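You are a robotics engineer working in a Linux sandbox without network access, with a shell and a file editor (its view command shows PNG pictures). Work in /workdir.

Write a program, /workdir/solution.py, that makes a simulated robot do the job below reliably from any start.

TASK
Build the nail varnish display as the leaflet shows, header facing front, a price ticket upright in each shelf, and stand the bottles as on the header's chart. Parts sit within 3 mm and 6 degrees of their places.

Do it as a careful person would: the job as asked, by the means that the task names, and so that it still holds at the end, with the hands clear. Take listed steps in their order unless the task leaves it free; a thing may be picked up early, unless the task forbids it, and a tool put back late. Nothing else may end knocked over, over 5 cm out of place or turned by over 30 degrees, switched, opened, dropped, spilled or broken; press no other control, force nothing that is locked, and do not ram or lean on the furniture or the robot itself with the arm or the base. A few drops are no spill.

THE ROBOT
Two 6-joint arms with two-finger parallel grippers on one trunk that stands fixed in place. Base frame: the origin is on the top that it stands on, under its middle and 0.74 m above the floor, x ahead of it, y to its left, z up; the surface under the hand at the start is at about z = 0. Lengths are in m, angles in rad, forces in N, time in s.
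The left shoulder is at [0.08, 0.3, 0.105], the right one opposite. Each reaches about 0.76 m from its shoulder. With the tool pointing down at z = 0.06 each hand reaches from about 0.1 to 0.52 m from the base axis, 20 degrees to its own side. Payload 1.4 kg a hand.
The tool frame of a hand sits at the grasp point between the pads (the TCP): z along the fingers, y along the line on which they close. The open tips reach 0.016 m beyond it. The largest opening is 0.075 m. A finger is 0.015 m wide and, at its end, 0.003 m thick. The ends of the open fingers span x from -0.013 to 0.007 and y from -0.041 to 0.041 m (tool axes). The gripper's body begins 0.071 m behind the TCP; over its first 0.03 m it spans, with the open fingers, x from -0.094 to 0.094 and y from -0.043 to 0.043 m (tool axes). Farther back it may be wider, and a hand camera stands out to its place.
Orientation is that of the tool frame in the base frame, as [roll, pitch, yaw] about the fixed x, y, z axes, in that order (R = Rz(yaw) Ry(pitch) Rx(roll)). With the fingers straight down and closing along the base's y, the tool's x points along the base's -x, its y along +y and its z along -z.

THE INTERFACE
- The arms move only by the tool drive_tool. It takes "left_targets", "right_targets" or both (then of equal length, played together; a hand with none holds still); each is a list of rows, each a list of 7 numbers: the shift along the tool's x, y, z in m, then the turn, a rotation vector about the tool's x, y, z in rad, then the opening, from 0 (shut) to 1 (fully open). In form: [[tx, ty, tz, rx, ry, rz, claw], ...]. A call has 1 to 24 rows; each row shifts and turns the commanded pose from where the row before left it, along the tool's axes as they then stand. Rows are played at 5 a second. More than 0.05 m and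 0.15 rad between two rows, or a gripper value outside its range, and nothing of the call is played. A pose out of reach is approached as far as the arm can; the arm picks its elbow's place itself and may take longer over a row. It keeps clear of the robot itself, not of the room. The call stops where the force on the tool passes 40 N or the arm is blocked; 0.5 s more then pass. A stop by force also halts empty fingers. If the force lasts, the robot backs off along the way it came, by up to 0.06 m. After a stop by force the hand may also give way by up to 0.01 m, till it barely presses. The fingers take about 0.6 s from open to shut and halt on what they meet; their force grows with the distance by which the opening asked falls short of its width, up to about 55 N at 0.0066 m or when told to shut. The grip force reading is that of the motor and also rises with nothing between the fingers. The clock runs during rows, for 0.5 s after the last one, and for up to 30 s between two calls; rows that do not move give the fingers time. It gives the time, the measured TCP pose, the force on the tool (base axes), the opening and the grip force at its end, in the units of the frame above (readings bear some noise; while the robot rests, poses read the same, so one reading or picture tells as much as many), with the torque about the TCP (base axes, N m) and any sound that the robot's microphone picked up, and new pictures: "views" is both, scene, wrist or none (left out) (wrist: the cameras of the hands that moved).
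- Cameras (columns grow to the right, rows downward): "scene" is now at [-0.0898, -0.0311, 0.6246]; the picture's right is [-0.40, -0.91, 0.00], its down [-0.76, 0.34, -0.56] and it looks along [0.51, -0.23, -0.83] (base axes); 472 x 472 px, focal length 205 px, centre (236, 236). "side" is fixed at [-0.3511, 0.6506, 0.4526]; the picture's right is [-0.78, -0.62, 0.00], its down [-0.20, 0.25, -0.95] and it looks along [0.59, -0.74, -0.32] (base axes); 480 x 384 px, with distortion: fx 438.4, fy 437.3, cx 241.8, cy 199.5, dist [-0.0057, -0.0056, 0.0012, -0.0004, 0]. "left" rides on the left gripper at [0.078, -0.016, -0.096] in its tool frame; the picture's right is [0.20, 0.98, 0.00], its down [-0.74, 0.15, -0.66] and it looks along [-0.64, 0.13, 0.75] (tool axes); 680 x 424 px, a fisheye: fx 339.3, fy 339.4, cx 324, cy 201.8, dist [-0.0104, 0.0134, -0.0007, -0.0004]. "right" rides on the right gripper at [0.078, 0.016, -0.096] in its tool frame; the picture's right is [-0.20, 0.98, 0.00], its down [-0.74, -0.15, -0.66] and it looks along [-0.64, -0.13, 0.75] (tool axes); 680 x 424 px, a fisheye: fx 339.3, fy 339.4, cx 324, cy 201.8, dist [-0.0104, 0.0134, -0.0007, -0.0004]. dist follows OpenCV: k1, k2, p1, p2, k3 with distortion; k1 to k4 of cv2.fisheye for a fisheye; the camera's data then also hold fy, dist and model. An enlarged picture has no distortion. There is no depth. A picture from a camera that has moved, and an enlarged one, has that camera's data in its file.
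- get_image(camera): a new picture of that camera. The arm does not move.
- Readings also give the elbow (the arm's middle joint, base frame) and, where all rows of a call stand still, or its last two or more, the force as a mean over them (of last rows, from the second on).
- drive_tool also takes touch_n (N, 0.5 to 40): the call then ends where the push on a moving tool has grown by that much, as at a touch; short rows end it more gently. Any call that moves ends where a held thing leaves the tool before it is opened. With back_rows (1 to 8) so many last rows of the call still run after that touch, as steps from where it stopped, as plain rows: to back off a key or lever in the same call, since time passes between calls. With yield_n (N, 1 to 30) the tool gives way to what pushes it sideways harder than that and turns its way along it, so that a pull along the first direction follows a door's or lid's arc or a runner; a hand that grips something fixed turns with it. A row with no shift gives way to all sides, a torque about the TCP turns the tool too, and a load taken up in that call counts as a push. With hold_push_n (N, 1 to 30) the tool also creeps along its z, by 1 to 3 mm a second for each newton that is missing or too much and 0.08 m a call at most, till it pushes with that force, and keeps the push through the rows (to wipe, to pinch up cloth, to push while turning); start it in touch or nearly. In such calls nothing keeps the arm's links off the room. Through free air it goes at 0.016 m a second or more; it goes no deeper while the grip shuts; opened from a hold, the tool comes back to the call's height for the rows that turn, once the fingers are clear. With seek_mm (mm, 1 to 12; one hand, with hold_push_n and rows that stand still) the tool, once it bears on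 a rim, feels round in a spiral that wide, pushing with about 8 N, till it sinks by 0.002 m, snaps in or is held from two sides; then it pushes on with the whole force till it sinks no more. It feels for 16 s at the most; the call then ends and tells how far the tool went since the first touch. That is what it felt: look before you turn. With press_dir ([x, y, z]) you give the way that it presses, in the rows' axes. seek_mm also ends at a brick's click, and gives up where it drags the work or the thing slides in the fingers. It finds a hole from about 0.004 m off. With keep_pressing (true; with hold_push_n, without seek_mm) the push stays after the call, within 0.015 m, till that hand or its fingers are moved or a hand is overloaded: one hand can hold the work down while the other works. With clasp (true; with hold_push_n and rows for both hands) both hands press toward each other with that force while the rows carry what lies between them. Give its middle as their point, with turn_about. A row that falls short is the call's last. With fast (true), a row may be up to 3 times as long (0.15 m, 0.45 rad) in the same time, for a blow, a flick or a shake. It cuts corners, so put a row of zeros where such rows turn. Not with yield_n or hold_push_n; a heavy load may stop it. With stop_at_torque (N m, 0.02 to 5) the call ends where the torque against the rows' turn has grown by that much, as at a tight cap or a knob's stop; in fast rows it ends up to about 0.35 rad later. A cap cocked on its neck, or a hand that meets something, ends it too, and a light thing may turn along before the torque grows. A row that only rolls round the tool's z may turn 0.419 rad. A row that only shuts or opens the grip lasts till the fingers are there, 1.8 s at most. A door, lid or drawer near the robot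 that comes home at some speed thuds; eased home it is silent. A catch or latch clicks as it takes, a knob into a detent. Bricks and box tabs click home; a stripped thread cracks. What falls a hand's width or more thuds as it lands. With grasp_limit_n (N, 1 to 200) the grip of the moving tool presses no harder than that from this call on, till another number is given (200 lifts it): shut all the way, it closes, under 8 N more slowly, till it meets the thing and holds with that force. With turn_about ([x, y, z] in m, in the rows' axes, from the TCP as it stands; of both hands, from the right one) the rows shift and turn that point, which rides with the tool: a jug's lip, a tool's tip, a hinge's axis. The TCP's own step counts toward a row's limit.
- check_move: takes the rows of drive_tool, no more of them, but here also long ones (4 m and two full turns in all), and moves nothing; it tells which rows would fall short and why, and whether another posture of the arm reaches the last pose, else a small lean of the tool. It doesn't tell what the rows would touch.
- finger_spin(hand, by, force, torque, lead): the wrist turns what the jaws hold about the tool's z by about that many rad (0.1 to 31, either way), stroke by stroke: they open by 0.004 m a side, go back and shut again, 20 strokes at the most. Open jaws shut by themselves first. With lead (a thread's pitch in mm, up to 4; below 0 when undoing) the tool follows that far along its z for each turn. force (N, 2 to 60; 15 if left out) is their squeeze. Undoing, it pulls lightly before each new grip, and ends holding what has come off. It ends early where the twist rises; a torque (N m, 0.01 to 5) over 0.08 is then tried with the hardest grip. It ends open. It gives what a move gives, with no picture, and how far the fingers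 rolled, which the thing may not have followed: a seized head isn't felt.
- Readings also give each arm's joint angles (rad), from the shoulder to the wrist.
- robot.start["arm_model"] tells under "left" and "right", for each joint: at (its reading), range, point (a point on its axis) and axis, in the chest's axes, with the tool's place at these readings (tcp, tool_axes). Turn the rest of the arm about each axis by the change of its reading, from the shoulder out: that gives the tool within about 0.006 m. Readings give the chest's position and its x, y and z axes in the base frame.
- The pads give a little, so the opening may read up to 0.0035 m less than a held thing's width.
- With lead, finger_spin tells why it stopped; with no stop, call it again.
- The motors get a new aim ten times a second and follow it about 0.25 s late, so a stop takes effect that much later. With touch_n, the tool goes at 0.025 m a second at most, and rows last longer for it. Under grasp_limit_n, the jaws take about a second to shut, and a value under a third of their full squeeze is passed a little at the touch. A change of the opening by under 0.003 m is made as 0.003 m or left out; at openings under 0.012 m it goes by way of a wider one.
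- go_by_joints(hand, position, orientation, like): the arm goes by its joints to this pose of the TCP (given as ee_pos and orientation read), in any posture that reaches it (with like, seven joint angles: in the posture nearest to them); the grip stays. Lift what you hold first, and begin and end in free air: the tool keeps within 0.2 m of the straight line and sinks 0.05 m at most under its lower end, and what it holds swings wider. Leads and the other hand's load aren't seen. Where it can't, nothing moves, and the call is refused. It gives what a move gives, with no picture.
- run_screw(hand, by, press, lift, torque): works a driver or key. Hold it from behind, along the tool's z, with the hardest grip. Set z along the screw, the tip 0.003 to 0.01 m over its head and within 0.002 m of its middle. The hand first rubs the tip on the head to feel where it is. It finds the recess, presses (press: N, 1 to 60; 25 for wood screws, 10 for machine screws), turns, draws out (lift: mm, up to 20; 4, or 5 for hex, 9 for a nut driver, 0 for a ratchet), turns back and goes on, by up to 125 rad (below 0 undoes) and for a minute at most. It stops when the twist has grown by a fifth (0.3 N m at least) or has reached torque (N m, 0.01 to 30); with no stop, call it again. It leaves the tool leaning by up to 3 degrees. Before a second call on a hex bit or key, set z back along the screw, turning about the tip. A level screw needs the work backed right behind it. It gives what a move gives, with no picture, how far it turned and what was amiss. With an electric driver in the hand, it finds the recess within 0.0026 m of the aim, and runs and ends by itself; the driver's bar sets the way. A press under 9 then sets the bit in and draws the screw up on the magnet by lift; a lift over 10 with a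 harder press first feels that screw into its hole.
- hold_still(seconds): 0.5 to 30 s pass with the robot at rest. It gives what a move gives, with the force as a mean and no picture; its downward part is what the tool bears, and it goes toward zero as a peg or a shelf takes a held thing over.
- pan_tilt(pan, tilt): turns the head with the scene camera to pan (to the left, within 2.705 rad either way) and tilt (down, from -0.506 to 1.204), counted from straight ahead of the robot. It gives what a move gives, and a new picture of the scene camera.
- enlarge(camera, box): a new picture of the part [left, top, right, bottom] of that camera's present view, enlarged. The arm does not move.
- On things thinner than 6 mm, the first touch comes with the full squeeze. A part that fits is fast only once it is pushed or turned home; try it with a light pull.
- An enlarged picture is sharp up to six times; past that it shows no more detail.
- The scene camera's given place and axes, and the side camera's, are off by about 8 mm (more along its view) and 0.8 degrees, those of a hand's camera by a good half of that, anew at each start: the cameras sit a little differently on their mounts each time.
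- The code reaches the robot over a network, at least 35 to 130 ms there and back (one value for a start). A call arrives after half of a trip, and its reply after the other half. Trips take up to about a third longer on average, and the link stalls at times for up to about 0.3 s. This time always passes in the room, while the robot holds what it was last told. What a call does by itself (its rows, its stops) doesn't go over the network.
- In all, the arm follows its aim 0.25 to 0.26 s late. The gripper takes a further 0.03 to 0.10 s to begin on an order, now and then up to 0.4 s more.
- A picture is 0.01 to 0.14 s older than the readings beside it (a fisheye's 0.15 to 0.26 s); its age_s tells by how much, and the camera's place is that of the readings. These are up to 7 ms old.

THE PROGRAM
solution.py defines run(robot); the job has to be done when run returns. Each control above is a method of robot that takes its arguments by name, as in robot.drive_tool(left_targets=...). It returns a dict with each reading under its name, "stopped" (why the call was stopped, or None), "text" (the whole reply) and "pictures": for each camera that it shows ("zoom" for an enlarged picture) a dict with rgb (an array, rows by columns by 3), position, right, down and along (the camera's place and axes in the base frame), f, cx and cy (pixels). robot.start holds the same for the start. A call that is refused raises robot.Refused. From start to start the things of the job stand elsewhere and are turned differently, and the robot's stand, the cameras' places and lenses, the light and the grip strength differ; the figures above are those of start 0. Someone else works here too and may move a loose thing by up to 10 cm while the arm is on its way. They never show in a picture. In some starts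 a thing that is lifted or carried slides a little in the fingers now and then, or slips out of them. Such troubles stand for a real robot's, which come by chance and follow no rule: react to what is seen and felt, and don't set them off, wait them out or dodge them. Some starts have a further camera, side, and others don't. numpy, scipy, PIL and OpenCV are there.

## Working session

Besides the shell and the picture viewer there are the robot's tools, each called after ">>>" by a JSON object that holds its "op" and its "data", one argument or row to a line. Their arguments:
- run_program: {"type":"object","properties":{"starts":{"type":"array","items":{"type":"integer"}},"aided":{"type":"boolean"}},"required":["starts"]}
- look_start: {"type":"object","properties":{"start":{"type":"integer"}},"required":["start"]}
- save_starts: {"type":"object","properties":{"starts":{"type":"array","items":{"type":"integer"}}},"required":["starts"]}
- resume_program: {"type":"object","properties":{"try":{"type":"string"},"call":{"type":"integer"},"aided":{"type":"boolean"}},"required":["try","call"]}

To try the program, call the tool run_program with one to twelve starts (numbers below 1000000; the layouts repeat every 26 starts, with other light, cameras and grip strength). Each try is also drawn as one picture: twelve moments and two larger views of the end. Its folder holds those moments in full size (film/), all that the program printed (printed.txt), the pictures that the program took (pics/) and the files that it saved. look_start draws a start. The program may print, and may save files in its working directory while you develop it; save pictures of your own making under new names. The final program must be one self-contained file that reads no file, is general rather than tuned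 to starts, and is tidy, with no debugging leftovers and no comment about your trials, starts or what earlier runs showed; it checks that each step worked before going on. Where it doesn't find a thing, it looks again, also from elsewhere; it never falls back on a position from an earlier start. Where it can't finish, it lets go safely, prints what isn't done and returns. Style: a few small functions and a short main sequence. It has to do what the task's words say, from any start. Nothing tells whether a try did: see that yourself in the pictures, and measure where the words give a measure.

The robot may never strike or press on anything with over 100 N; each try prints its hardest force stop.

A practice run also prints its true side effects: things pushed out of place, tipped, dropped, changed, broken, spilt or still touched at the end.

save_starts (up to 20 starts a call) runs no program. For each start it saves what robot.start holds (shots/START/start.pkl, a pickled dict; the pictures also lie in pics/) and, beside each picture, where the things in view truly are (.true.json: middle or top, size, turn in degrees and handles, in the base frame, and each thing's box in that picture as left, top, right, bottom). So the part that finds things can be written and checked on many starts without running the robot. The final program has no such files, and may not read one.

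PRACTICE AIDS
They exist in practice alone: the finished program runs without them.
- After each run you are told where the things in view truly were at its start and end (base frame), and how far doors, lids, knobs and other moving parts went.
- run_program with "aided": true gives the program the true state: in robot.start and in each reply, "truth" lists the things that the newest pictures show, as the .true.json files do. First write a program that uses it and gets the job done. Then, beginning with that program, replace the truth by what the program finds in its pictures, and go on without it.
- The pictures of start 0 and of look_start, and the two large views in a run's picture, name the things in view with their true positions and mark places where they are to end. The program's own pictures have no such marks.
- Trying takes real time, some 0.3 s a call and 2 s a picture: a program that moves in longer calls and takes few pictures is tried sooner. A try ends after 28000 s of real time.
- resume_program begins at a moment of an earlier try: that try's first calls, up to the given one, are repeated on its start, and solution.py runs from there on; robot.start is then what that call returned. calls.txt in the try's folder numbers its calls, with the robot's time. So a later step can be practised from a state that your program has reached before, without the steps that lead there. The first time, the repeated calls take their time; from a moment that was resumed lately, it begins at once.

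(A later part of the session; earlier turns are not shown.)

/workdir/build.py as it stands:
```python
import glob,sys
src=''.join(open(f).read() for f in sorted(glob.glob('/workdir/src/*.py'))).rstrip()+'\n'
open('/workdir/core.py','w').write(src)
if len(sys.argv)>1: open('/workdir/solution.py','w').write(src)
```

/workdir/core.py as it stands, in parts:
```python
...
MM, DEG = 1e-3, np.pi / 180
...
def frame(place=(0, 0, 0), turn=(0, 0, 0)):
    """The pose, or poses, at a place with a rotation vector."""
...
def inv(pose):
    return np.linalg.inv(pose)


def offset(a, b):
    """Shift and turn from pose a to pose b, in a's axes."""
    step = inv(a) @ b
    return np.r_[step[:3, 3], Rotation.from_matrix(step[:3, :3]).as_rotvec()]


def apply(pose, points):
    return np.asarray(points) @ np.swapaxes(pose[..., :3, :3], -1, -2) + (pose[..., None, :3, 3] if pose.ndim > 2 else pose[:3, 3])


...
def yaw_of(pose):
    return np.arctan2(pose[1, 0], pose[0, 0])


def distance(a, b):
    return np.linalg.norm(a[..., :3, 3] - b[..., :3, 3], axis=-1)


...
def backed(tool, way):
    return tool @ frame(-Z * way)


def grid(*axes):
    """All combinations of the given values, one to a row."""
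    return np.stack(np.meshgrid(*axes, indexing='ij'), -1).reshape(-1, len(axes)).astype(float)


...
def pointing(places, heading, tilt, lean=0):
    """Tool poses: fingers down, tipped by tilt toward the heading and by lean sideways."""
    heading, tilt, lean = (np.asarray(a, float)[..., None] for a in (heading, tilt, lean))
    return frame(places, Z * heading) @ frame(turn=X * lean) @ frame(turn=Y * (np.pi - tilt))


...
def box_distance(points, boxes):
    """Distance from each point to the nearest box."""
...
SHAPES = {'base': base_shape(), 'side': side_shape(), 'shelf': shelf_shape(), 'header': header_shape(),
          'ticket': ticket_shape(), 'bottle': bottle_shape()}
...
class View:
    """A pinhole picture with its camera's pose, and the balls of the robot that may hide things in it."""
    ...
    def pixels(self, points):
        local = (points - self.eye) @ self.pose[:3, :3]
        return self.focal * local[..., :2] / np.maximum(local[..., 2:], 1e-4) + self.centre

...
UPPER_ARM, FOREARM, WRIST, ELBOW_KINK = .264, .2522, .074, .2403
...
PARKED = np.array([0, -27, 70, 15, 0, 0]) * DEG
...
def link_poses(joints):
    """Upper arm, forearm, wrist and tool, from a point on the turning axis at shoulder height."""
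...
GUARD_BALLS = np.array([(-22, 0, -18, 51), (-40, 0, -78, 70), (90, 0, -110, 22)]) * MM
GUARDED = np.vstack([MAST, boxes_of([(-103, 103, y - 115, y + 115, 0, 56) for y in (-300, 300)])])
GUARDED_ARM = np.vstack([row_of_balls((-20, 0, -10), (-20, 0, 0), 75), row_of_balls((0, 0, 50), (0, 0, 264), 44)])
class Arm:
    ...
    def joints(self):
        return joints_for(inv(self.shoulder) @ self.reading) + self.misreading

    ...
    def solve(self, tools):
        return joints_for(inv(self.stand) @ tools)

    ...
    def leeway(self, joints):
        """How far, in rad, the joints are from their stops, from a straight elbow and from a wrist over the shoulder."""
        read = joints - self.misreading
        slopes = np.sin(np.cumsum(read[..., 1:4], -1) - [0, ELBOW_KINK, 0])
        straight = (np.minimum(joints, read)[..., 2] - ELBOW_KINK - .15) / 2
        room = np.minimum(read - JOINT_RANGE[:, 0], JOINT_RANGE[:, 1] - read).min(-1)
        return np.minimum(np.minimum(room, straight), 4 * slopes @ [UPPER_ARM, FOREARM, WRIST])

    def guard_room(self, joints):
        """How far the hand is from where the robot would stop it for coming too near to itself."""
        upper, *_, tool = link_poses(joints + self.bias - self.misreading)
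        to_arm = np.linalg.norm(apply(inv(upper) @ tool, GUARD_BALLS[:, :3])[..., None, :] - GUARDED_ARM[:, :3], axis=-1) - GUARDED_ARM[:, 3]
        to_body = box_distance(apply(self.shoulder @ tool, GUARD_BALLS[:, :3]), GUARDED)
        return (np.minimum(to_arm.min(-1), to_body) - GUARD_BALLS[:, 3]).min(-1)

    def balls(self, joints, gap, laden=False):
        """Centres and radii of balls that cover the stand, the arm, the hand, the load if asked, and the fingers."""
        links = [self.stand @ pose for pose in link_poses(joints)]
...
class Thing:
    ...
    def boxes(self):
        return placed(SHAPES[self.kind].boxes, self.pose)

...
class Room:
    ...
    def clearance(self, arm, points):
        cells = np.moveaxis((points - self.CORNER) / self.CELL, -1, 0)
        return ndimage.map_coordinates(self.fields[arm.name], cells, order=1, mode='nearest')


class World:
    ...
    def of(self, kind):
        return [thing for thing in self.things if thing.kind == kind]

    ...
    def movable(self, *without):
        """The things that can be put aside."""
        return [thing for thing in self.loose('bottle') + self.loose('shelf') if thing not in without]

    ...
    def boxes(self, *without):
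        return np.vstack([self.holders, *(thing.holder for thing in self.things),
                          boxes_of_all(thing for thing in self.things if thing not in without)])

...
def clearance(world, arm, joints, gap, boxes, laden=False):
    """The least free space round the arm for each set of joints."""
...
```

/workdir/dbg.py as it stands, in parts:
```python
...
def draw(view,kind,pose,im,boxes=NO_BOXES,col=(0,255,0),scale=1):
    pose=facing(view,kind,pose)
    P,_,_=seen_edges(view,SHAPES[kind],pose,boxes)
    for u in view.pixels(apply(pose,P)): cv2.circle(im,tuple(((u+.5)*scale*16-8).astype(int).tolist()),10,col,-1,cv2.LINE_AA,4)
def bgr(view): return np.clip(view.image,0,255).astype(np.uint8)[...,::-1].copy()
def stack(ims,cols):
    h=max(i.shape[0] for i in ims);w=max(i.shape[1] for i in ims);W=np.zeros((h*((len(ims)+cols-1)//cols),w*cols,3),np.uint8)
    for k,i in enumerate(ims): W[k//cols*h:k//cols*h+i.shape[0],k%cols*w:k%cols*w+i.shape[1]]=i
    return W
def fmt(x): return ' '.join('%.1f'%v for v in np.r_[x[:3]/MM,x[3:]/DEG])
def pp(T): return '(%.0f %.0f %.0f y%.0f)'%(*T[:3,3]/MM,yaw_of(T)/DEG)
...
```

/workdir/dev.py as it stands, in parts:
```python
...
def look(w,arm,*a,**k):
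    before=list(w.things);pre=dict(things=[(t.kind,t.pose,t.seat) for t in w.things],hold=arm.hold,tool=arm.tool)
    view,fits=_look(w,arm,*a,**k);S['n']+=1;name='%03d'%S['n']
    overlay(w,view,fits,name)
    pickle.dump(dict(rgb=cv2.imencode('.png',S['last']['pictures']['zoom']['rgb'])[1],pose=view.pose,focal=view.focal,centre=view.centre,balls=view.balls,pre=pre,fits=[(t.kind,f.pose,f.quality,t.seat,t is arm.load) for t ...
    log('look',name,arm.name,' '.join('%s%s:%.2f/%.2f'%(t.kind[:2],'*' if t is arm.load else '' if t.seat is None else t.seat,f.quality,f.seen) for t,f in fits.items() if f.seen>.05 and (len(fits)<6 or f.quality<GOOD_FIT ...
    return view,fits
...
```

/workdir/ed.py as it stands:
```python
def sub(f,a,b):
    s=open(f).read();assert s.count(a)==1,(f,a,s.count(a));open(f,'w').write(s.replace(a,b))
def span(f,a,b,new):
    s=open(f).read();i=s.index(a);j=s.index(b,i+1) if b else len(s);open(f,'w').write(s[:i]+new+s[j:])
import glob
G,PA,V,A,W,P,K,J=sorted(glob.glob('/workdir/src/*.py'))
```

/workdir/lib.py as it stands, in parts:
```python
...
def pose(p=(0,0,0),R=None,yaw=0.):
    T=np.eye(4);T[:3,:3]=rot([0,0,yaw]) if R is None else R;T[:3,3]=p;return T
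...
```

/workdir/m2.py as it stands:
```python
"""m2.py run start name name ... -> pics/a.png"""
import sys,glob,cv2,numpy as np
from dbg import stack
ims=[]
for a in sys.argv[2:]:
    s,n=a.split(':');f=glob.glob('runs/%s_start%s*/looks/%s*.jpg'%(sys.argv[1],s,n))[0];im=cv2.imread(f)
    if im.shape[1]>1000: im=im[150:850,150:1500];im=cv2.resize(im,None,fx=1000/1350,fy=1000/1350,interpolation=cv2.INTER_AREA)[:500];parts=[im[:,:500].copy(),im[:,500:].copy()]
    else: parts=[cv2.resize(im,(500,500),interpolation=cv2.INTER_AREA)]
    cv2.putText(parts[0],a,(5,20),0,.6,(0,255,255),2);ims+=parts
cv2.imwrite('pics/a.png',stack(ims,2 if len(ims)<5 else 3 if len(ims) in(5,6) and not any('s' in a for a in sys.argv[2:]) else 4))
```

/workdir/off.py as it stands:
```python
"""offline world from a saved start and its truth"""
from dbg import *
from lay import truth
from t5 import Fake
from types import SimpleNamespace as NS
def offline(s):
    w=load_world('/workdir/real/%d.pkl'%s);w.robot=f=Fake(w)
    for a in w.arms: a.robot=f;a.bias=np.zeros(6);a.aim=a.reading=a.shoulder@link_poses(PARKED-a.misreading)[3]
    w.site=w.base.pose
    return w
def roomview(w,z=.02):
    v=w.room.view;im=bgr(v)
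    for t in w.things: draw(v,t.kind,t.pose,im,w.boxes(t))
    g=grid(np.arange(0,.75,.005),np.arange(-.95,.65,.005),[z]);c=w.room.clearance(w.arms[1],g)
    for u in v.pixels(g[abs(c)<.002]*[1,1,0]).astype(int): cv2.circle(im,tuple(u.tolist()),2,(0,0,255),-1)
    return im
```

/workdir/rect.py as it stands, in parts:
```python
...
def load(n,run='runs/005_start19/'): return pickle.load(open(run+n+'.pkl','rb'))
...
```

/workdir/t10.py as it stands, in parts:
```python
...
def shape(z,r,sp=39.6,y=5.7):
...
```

```bash
cd /workdir; cut -c6-170 runs/032_start190/log.txt | head -20; head -24 runs/032_start190/joints.txt
```

```text
   0 c518 RESUME runs/030_start190/w518.pkl
   0 c518 CHECKPOINT
   0 c518 CHECKPOINT
   0 c518 MOVE ticket 2 right 3.5 (481 -645 6 y-86) -> (255 -328 36 y-82) pad(-10 0 26) w2 tilt 30
 826 c527 look 001 right ti:0.85/0.92 
 850 c539   settle 8 8.2 -10.4 -5.8 -1.2 -0.7 0.7 bias [-0.6  1.5 -0.9  1.2  0.  -0.2]
 854 c543 TROUBLE in grab the fingers missed the ticket
 854 c543 MOVE ticket 2 right 5.4 (482 -645 6 y-86) -> (255 -328 36 y-82) pad(-10 0 26) w2 tilt 30
 861 c548 look 002 right ti:0.66/0.51 
 889 c566 TROUBLE in grab the fingers missed the ticket
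 889 c566 MOVE ticket 2 right 3.5 (474 -641 6 y-84) -> (255 -328 36 y-82) pad(0 0 26) w2 tilt 15
 894 c571 look 003 right ti:0.08/1.00 
 894 c571 TROUBLE in grab the ticket is not where it was
 917 c580 TEXT taken
 917 c590 survey missing []
 927 c593 look 005 right ba:0.50/0.06 
 927 c593 err ba(-4,-12) si(-5,-11) si(-5,-11) sh(-4,-11) sh(-4,-11) sh(-4,-10) he(-4,-10) ti(-4,-10) ti(-4,-10) ti(-29,-5) bo(-2,-9) bo(-3,-16) bo(0,-16) bo(-3,-12)
 927 c593 scene error -2.1 1.3 0.1 0.1 0.0 0.2
 927 c593 MOVE ticket 2 right 2.7 (458 -635 6 y-81) -> (255 -328 36 y-82) pad(0 0 26) w2 tilt 15
 938 c600 look 006 right ti:0.69/0.77 
520 right 3 | 12.53 -4.39 110.14 76.58 -29.64 94.31 | -0.13 -0.12 -0.04 -0.36 0.04 -0.57 | 0.26 0.12 -0.14 -0.18 -0.12 0.26 | -0.50 -0.40 0.10 | 15.9 0
526 right 51 | -32.88 56.18 36.96 67.75 -23.86 49.38 | 0.29 -0.20 -0.31 0.18 -0.30 -0.36 | 0.26 0.12 -0.14 -0.18 -0.12 0.26 | 1.70 -0.40 1.10 | 15.9 0
529 right 14 | -30.70 56.54 38.66 64.85 -29.84 49.53 | 0.10 -0.18 -1.20 0.70 0.32 -0.14 | 0.26 0.12 -0.14 -0.18 -0.12 0.26 | 2.20 -1.80 1.00 | 15.9 0
531 right 11 | -30.70 56.54 38.66 64.85 -29.84 49.53 | 0.03 -0.21 0.49 -0.49 -0.02 -0.06 | 0.18 0.27 0.82 -0.73 -0.38 0.37 | -2.40 1.90 -1.00 | 15.9 0
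535 right 18 | -32.22 71.59 13.77 81.99 -28.68 48.17 | 0.70 -1.03 2.02 -1.97 -0.58 0.51 | 0.18 0.30 0.73 -0.64 -0.38 0.38 | -0.30 2.20 4.50 | 16.1 0
537 right 13 | -32.22 71.59 13.77 81.99 -28.68 48.17 | 0.36 -0.07 0.03 -0.19 -0.06 0.24 | -0.38 1.13 -0.89 0.93 0.09 -0.03 | 0.80 1.20 9.00 | 15.9 0
539 right 13 | -32.22 71.59 13.77 81.99 -28.68 48.17 | 0.15 -0.94 0.03 -0.62 0.23 0.06 | -0.56 1.16 -0.90 1.03 0.12 -0.15 | -0.50 1.40 9.00 | 15.9 0
541 right 3 | -32.95 72.45 18.80 83.67 -28.19 47.64 | 0.88 -0.90 -5.00 -1.19 -0.27 0.60 | 0.18 0.30 0.73 -0.64 -0.38 0.38 | 0.50 2.30 6.60 | 16.1 0
543 right 13 | -30.45 56.04 39.18 69.43 -29.22 49.90 | -0.01 1.54 0.98 -0.46 -0.06 -0.07 | 0.18 0.30 0.73 -0.64 -0.38 0.38 | 4.70 -2.90 0.70 | 15.9 0
545 right 3 | -30.45 56.04 39.18 69.43 -29.22 49.90 | 0.02 1.40 1.24 -0.65 -0.15 -0.05 | 0.18 0.30 0.73 -0.64 -0.38 0.38 | 5.70 -2.00 0.10 | 15.9 0
547 right 19 | -29.81 52.04 45.28 64.22 -27.38 51.27 | -0.12 0.32 -0.04 0.07 -0.28 -0.13 | 0.18 0.30 0.73 -0.64 -0.38 0.38 | 0.40 -0.50 -0.40 | 15.9 0
550 right 22 | -34.80 34.26 78.35 38.27 -15.46 48.20 | 0.36 1.47 0.28 0.14 -0.28 0.56 | 0.18 0.30 0.73 -0.64 -0.38 0.38 | 1.50 -1.70 -0.60 | 15.9 0
552 right 13 | -34.80 34.26 78.35 38.27 -15.46 48.20 | 0.01 0.50 0.12 -0.25 0.07 -0.06 | -0.12 -0.87 0.51 -0.76 -0.15 -0.07 | 2.60 -1.50 1.10 | 15.9 0
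554 right 11 | -34.80 34.26 78.35 38.27 -15.46 48.20 | -0.12 -0.05 0.34 -0.16 0.15 -0.26 | -0.12 -1.12 0.45 -0.64 -0.19 -0.04 | 1.60 -0.60 0.00 | 15.9 0
556 right 15 | -35.59 37.75 77.36 35.57 -15.08 47.49 | -0.12 -1.96 0.63 -0.16 0.02 -0.04 | -0.08 -1.11 0.33 -0.58 -0.24 0.05 | -0.70 0.60 -0.30 | 15.9 0
558 right 13 | -35.59 37.75 77.36 35.57 -15.08 47.49 | -0.05 -0.16 -0.29 -0.15 0.10 -0.15 | 0.02 0.46 -0.17 -0.46 -0.25 0.08 | -1.80 1.20 0.90 | 15.9 0
560 right 10 | -35.59 37.75 77.36 35.57 -15.08 47.49 | -0.06 -0.07 0.07 -0.17 -0.01 -0.11 | 0.05 0.54 -0.03 -0.38 -0.30 0.16 | -1.50 0.90 -0.40 | 15.9 0
562 right 3 | -35.60 37.74 77.37 35.54 -15.08 47.47 | -0.04 -0.06 0.06 -0.15 0.01 -0.13 | 0.06 0.55 -0.04 -0.35 -0.30 0.18 | -2.50 1.10 -0.80 | 0.0 0
564 right 3 | -35.47 39.40 77.01 35.77 -15.14 47.60 | -0.23 -1.73 0.46 -0.43 0.08 -0.22 | -0.08 -1.11 0.33 -0.58 -0.24 0.05 | -2.10 1.40 -0.50 | 15.9 0
566 right 12 | -34.77 33.61 78.60 38.50 -15.51 48.22 | -0.34 0.12 0.03 -0.53 0.05 -0.40 | -0.08 -1.11 0.33 -0.58 -0.24 0.05 | 1.90 -1.80 -0.30 | 15.9 0
568 right 3 | -34.77 33.61 78.60 38.50 -15.51 48.22 | -0.34 0.12 0.01 -0.51 0.05 -0.40 | -0.08 -1.11 0.33 -0.58 -0.24 0.05 | 1.90 -1.50 -0.20 | 15.9 0
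570 right 16 | -39.05 55.38 36.51 71.47 -5.41 45.05 | -0.18 -1.59 -0.44 -0.20 -0.30 0.19 | -0.08 -1.11 0.33 -0.58 -0.24 0.05 | -6.00 3.30 -1.60 | 15.9 0
579 right 94 | 0.00 -27.00 70.00 15.00 0.00 0.00 | -2.08 -0.81 -0.39 -0.61 1.31 1.44 | -0.08 -1.11 0.33 -0.58 -0.24 0.05 | 1.20 1.50 1.90 | 15.9 0
592 right 21 | -31.48 15.17 89.10 47.91 -7.99 -84.04 | -0.13 -1.70 -0.60 -1.04 0.79 0.54 | -0.08 -1.11 0.33 -0.58 -0.24 0.05 | 0.20 0.10 0.90 | 15.9 0
```

```bash
cd /workdir; cat > t42.py <<'E'
"""t42.py run start kind look... : fits vs prior and truth"""
from dbg import *
d=glob.glob('runs/%s_start%s*/looks/'%(sys.argv[1],sys.argv[2]))[0];ims=[]
for n in sys.argv[4:]:
    L=pickle.load(open(d+n+'.pkl','rb'));rgb=cv2.imdecode(L['rgb'],1)
    v=View(rgb,L['pose'],np.array([[L['focal'],0,L['centre'][0]],[0,0,L['centre'][1]]]),L['balls']);im=cv2.resize(bgr(v),None,fx=3,fy=3,interpolation=cv2.INTER_CUBIC)
    for (k,p,q,seat,ld),b in zip(L['fits'],L['boxes']):
        if k==sys.argv[3] and q>0:
            pre=min([x[1] for x in L['pre']['things'] if x[0]==k],key=lambda x:distance(x,p))
            print(n,pp(p),'q%.2f'%q,'load' if ld else seat,'vs prior',fmt(offset(pre,p)),'| lean',fmt(offset(frame(p[:3,3],Z*yaw_of(p)),p))[12:])
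            draw(v,k,pre,im,b,(255,0,0),3);draw(v,k,p,im,b,(0,255,0),3);c=(v.pixels(apply(p,SHAPES[k].balls[:,:3])).mean(0)*3).astype(int).clip(250,2040-250)
    ims.append(im[c[1]-250:c[1]+250,c[0]-250:c[0]+250])
cv2.imwrite('pics/a.png',stack(ims,3))
E
python3 t42.py 032 190 ticket 001 002 003
```

```text
001 (482 -645 6 y-86) q0.85 None vs prior -0.3 0.5 -0.5 -8.6 0.2 0.4 | lean -8.1 -0.0 -0.0
002 (474 -641 6 y-84) q0.66 None vs prior -4.6 -7.2 -0.6 16.6 -0.6 2.0 | lean 8.4 -0.6 0.0
003 (471 -642 6 y-84) q0.08 None vs prior 0.8 -3.2 0.3 -9.9 0.7 0.1 | lean  -1.5 0.1 0.0
```

View /workdir/pics/a.png

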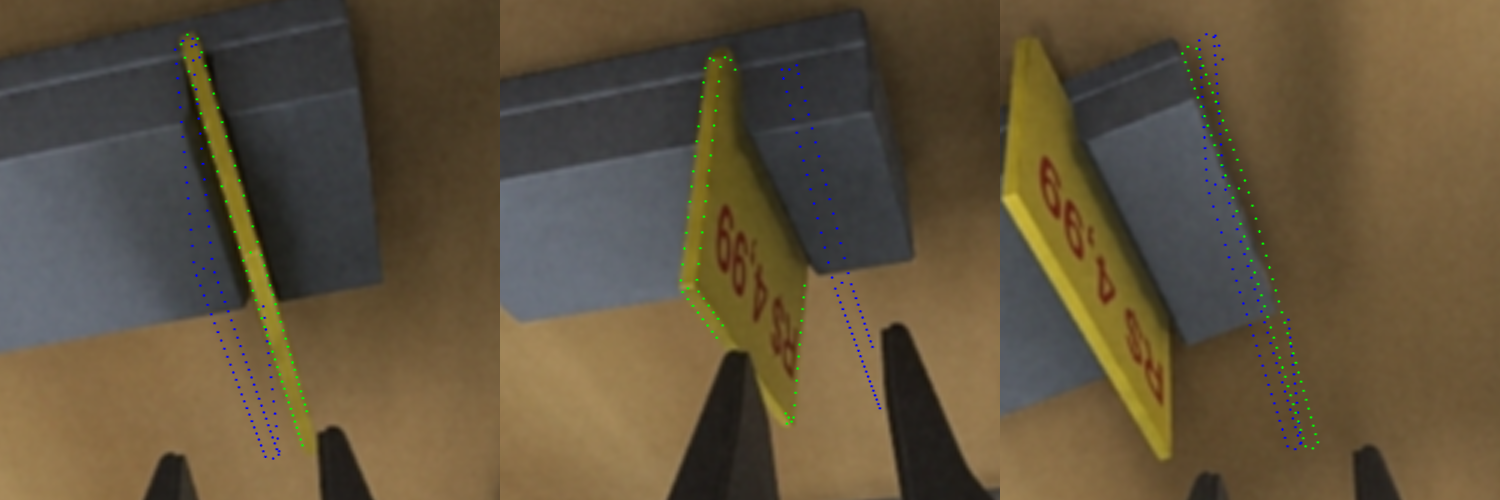

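```bash
cd /workdir; python3 t42.py 030 188 header 065; python3 t42.py 030 185 header 061; grep -n "c40[0-9]\|c41[0-5]" runs/030_start185/log.txt | cut -c1-160 | head -5; ls runs/030_start185/film; python3 - <<'E'
import cv2,glob,numpy as np
f=sorted(glob.glob('/workdir/runs/030_start185/film/*'))
a=cv2.imread('/workdir/runs/030_start185/looks/061.jpg');b=cv2.imread(f[-1]);print(b.shape,f[-1])
cv2.imwrite('/workdir/pics/a.png',np.hstack([a,cv2.resize(b,(int(b.shape[1]*680/b.shape[0]),680))]))
E
```

```text
065 (464 211 6 y-111) q0.66 None vs prior -1.9 -2.6 1.4 0.1 -0.2 -0.3 | lean -1.6 -0.1 -0.0
061 (507 296 7 y-113) q0.64 None vs prior 1.1 -1.0 0.6 -0.2 -0.4 -0.6 | lean  -1.2 -0.1 -0.0
100: 921  642 c403 look 061 right he:0.64/0.56 
101: 936  660 c415 TROUBLE in grab the fingers missed the header
102: 936  660 c415 TROUBLE in next_move the header cannot be brought to its place
103: 936  660 c415 TROUBLE in next_move the header cannot be brought to its place
104: 936  660 c415 TROUBLE in next_move the header cannot be brought to its place
00_0s.png
01_28s.png
02_56s.png
03_81s.png
04_106s.png
05_136s.png
06_211s.png
07_267s.png
08_334s.png
09_419s.png
10_546s.png
11_660s.png
(400, 640, 3) /workdir/runs/030_start185/film/11_660s.png
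```

View /workdir/pics/a.png

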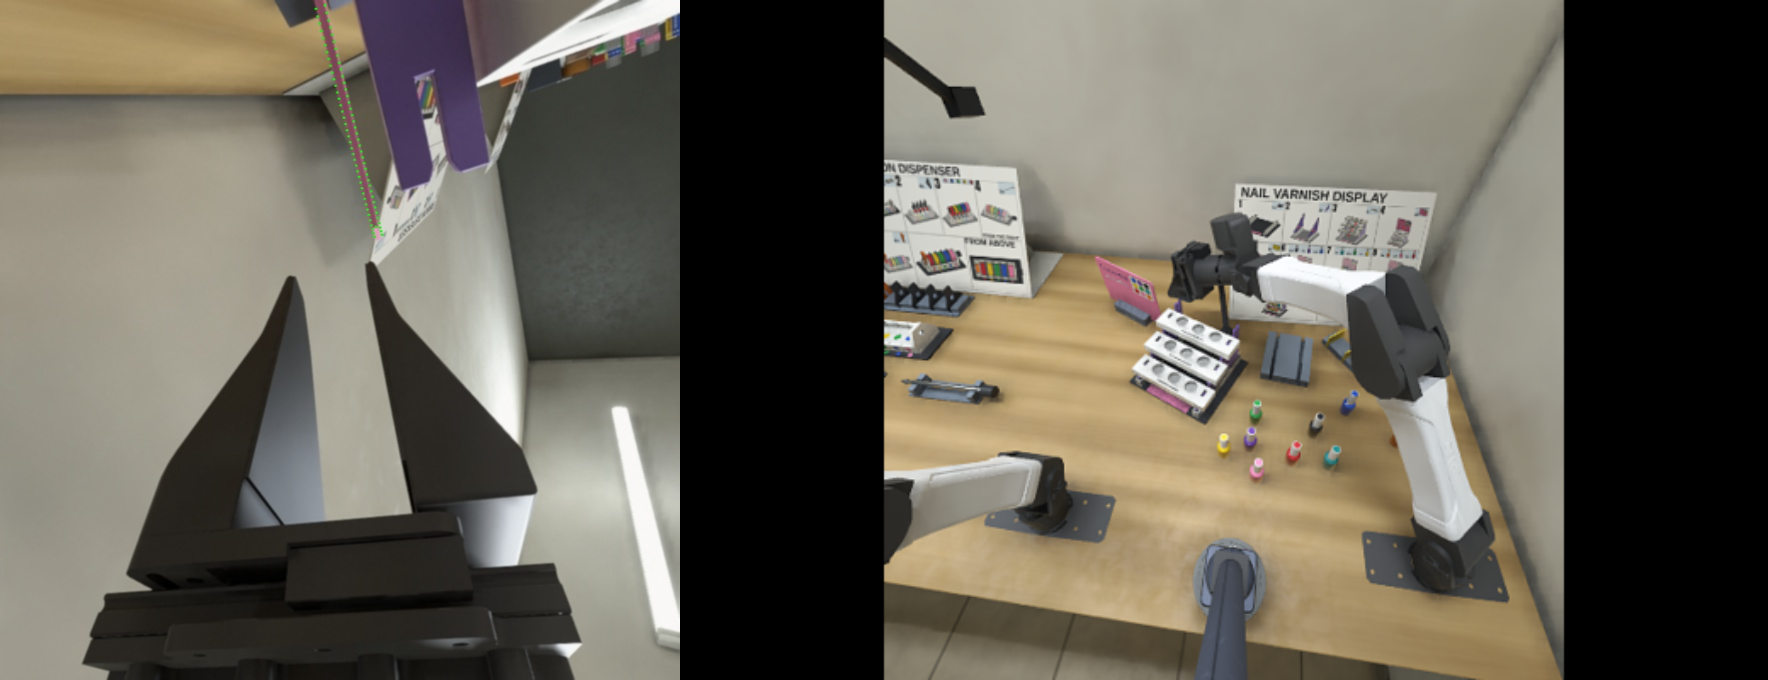

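```bash
cd /workdir; grep -A22 "MOVE bottle 7" runs/030_start203/log.txt | head -16 | cut -c6-170; echo; grep -A24 -m1 "MOVE ticket 0" runs/030_start205/log.txt | grep -v look | cut -c6-170; grep "MOVE ticket\|lower.*c6[0-9][0-9]" runs/030_start205/log.txt | cut -c6-170; head -22 runs/030_start196/log.txt | cut -c6-120 | grep -v "ba:0.[6-9][0-9]/[0-9.]* $"
```

```text
1479 c952 MOVE bottle 7 right 0.9 (203 -378 -0 y-140) -> (382 -105 36 y-144) pad(0 0 52) w14 tilt -15
1494 c961 look 129 right bo:0.70/1.00 
1508 c972 look 130 right bo*:0.76/0.55 
1508 c972   gap 13.0 hold -0.1 -0.3 -0.4 -0.0 -0.1 0.0
1523 c979 look 131 right bo*:0.67/0.63 sh0:0.80/0.41 
1534 c985   settle 6 10.0 1.7 -10.8 1.1 2.9 0.7 bias [-0.   1.5 -0.2 -0.7  1.5  0.1]
1534 c986 look 132 right bo*:0.47/0.50 sh0:0.71/0.52 
1601 c1026   lower 17.5 calls 40 -2.8 6.4 17.5 1.8 1.5 -0.7
1604 c1029 look 133 right ba:0.47/0.09 bo*:0.51/0.52 sh0:0.77/0.61 
1614 c1035   settle 6 1.7 0.6 3.8 -0.5 0.8 0.1 bias [ 0.6  1.  -1.2  0.5  1.5 -0.1]
1614 c1036 look 134 right bo*:0.57/0.57 sh0:0.86/0.59 
1672 c1066   lower 17.8 calls 30 0.4 0.9 17.8 1.1 -0.2 0.2
1675 c1069 look 135 right bo*:0.49/0.52 sh0:0.84/0.58 
1685 c1076 look 136 right bo*:0.47/0.60 sh0:0.87/0.58 
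1745 c1106   lower 20.7 calls 30 4.0 -2.2 20.7 0.1 -0.1 0.1
1748 c1109 look 137 right bo*:0.55/0.50 sh0:0.87/0.63 

 604 c394 MOVE ticket 0 right 2.7 (360 -337 5 y107) -> (340 47 92 y10) pad(0 0 26) w2 tilt 30
 633 c414   gap 1.2 hold -1.7 -0.5 -0.4 -0.1 0.7 -0.3
 716 c458   lower 6.1 calls 32 -3.4 -3.8 6.1 -0.9 -7.3 0.4
 777 c490   lower 1.7 calls 22 0.6 -0.4 1.7 -0.2 -0.6 -0.2
 784 c498   placed -0.1 1.0 0.4 0.2 -4.8 179.6
 784 c498 CHECKPOINT
 784 c498 MOVE ticket 1 right 1.6 (408 -323 5 y107) -> (348 2 64 y10) pad(0 0 26) w2 tilt 15
 812 c518   gap 1.2 hold 3.0 0.2 0.5 -0.1 -1.5 -0.2
 879 c552   lower 9.6 calls 24 0.9 1.1 9.6 0.9 -1.4 0.4
 935 c580   lower 9.1 calls 18 2.1 -1.9 9.1 0.5 -8.0 0.1
 604 c394 MOVE ticket 0 right 2.7 (360 -337 5 y107) -> (340 47 92 y10) pad(0 0 26) w2 tilt 30
 784 c498 MOVE ticket 1 right 1.6 (408 -323 5 y107) -> (348 2 64 y10) pad(0 0 26) w2 tilt 15
1147 c697 MOVE ticket 2 right 2.0 (412 -322 4 y106) -> (356 -44 36 y10) pad(0 0 26) w2 tilt 0
1177 c723 MOVE ticket 2 right 1.5 (468 -305 6 y107) -> (356 -45 36 y10) pad(10 0 26) w2 tilt 15
  17 c19 survey missing ['side', 'bottle']
 171 c90 look 018 right ba:0.35/0.09 
 178 c93 look 019 right ba:0.58/0.15 
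 185 c96 look 020 right ba:0.52/0.16 
```

```bash
cd /workdir; python3 m2.py 030 203:131 203:132 203:134 205:067 205:069 205:071; grep -n "look 06[5-9]\|look 07[0-2]" runs/030_start205/log.txt | cut -c10-120
```

```text
 777 c491 look 065 right ti*:0.64/0.20 sh2:0.71/0.60 
 784 c498 look 066 right ti0:0.50/0.52 
 794 c505 look 067 right ti:0.89/0.43 
 812 c518 look 068 right ti*:0.82/0.47 
 820 c523 look 069 right ti*:0.67/0.51 sh1:0.80/0.63 
 827 c528 look 070 right ti*:0.72/0.50 sh1:0.81/0.60 
 884 c555 look 071 right ti*:0.64/0.48 sh1:0.80/0.60 
 893 c562 look 072 right ti*:0.60/0.57 sh1:0.81/0.63 
```

View /workdir/pics/a.png

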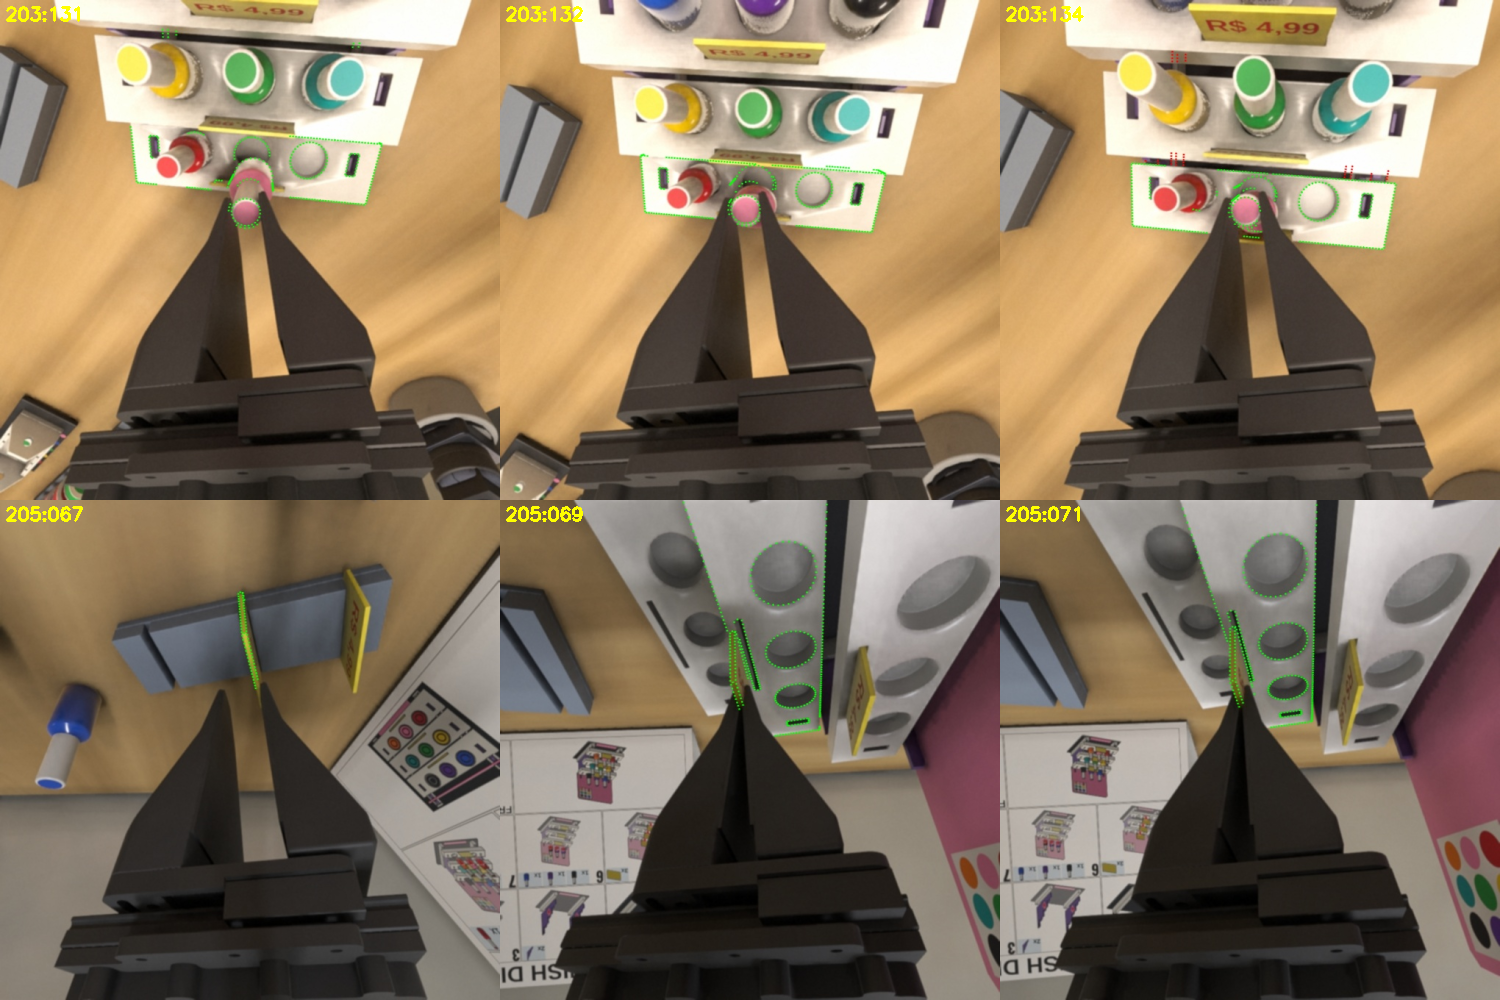

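```bash
cd /workdir
python3 - <<'E'
from ed import *
sub(A,"straight = (np.minimum(joints, read)[..., 2] - ELBOW_KINK - .15) / 2","straight = 2.2 * (1 - np.cos(np.maximum(np.minimum(joints, read)[..., 2] - ELBOW_KINK, 0) / 2)) * 2 - DEG")
sub(A,"straight = 2.2 * (1 - np.cos(np.maximum(np.minimum(joints, read)[..., 2] - ELBOW_KINK, 0) / 2)) * 2 - DEG","straight = np.maximum(np.minimum(joints, read)[..., 2] - ELBOW_KINK, 0) ** 2 / 2 - DEG")
sub(A,'''        upper, *_, tool = link_poses(joints + self.bias - self.misreading)
        to_arm = np.linalg.norm(apply(inv(upper) @ tool, GUARD_BALLS[:, :3])[..., None, :] - GUARDED_ARM[:, :3], axis=-1) - GUARDED_ARM[:, 3]
        to_body = box_distance(apply(self.shoulder @ tool, GUARD_BALLS[:, :3]), GUARDED)
        return (np.minimum(to_arm.min(-1), to_body) - GUARD_BALLS[:, 3]).min(-1)
''','''        upper, *_, tool = link_poses(joints + self.bias - self.misreading)
        centres = apply(self.shoulder @ tool, GUARD_BALLS[:, :3])
        other = np.diag([1, -1, 1, 1]) @ self.shoulder @ link_poses(PARKED)[0]
        to_arms = [(np.linalg.norm(apply(inv(link), centres)[..., None, :] - GUARDED_ARM[:, :3], axis=-1) - GUARDED_ARM[:, 3]).min(-1)
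                   for link in (self.shoulder @ upper, other)]
        return (np.min([*to_arms, box_distance(centres, GUARDED)], 0) - GUARD_BALLS[:, 3]).min(-1)
''')
E
python3 build.py; cat > t43.py <<'E'
from off import *
for s in (5,2,11,16):
    w=offline(s);print(s,w.arms[1].shoulder[:3,3])
    for t in w.of('bottle'):
        r=np.linalg.norm((t.pose-w.arms[1].shoulder)[:2,3])
        if r<.105:
            print('  ',pp(t.pose),'r %.0f'%(r/MM))
            for a in w.arms:
              for z,x in ((58,0),(52,0),(28,0),(20,0),(12,0)):
                H=grid(np.arange(0,360,10),np.arange(-50,65,5),(-20,-10,0,10,20))*DEG;T=backed(pointing(t.pose[:3,3]+Z*z*MM,*H.T),10*MM);q=a.solve(T)
                ok=a.leeway(q)>2*DEG;q,H=q[ok],H[ok]
                g=a.guard_room(q);a.guard_room=lambda j:1;c=clearance(w,a,q,.03,w.boxes(*w.movable()));del a.guard_room
                g[c<2*MM]=-1;k=g.argmax();print('     ',a.name,z,'guard %.1f'%(g[k]/MM),H[k]/DEG,'c %.0f'%(c[k]/MM),end='')
              print()
E
OMP_NUM_THREADS=1 python3 t43.py | sed 's/      / |/g'
```

```text
5 [ 0.06  -0.3    0.105]
   (152 -259 -1 y-137) r 101
 |left 58 guard 15.9 [ 30. -50. -10.] c 12 |left 52 guard 16.8 [ 30. -50. -10.] c 7 |left 28 guard 18.1 [ 40. -35.   0.] c 3 |left 20 guard 18.1 [ 10. -25. -20.] c 3 |left 12 guard -12.7 [220.  45.   0.] c 3
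 |right 58 guard 22.3 [ 40. -40.  20.] c 29 |right 52 guard 25.2 [ 40. -45.  20.] c 14 |right 28 guard 31.3 [350. -40. -20.] c 4 |right 20 guard 32.7 [350. -35. -20.] c 4 |right 12 guard 17.6 [320. -35.   0.] c 4
   (137 -304 -1 y-143) r 77
 |left 58 guard -10.0 [ 30. -50. -20.] c 13 |left 52 guard -8.8 [ 30. -50. -20.] c 10 |left 28 guard -4.9 [ 30. -40. -20.] c 3 |left 20 guard -3.9 [ 30. -35. -20.] c 3 |left 12 guard -1000.0 [ 30. -50. -20.] c -28
 |right 58 guard 4.3 [340. -50. -10.] c 21 |right 52 guard 7.6 [  0. -50.  20.] c 8 |right 28 guard 13.5 [ 10. -40.  20.] c 3 |right 20 guard 14.6 [ 10. -35.  20.] c 3 |right 12 guard 2.1 [290. -35.   0.] c 3
2 [ 0.06  -0.3    0.105]
   (141 -250 -2 y-133) r 95
 |left 58 guard 2.5 [ 30. -50. -10.] c 3 |left 52 guard 2.5 [ 30. -45. -10.] c 5 |left 28 guard 4.9 [ 40. -35. -20.] c 6 |left 20 guard 6.0 [ 30. -30. -10.] c 2 |left 12 guard -1000.0 [  0. -10. -20.] c -2
 |right 58 guard 14.0 [ 10. -40. -20.] c 9 |right 52 guard 16.0 [ 10. -40. -20.] c 3 |right 28 guard 17.1 [ 50. -25.  20.] c 3 |right 20 guard 15.9 [ 60. -20.  20.] c 3 |right 12 guard -3.6 [330. -20.   0.] c 3
   (135 -347 -1 y-55) r 88
 |left 58 guard -20.2 [ 40. -50. -20.] c 7 |left 52 guard -20.5 [ 40. -45. -20.] c 10 |left 28 guard -1000.0 [ 40. -50. -20.] c -13 |left 20 guard -1000.0 [ 40. -50. -20.] c -20 |left 12 guard -1000.0 [ 40. -50. -20.] c -28
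 |right 58 guard 14.0 [340. -50.  20.] c 18 |right 52 guard 15.7 [350. -50.  20.] c 12 |right 28 guard 19.0 [ 10. -40.  20.] c 4 |right 20 guard 19.3 [ 10. -35.  10.] c 4 |right 12 guard -8.6 [ 40. -25.   0.] c 4
11 [ 0.06  -0.3    0.105]
   (136 -359 -1 y-74) r 96
 |left 58 guard -1000.0 [220.  60.  20.] c -18 |left 52 guard -1000.0 [220.  60.  20.] c -18 |left 28 guard -1000.0 [ 40. -50. -20.] c -13 |left 20 guard -1000.0 [ 40. -50. -20.] c -21 |left 12 guard -1000.0 [ 40. -50. -20.] c -29
 |right 58 guard 8.6 [350. -50.  10.] c 3 |right 52 guard 9.2 [  0. -50.  20.] c 11 |right 28 guard 11.1 [ 10. -40.  10.] c 8 |right 20 guard 11.0 [ 10. -35.  10.] c 8 |right 12 guard -19.3 [290. -35.   0.] c 3
16 [ 0.06  -0.3    0.105]
```

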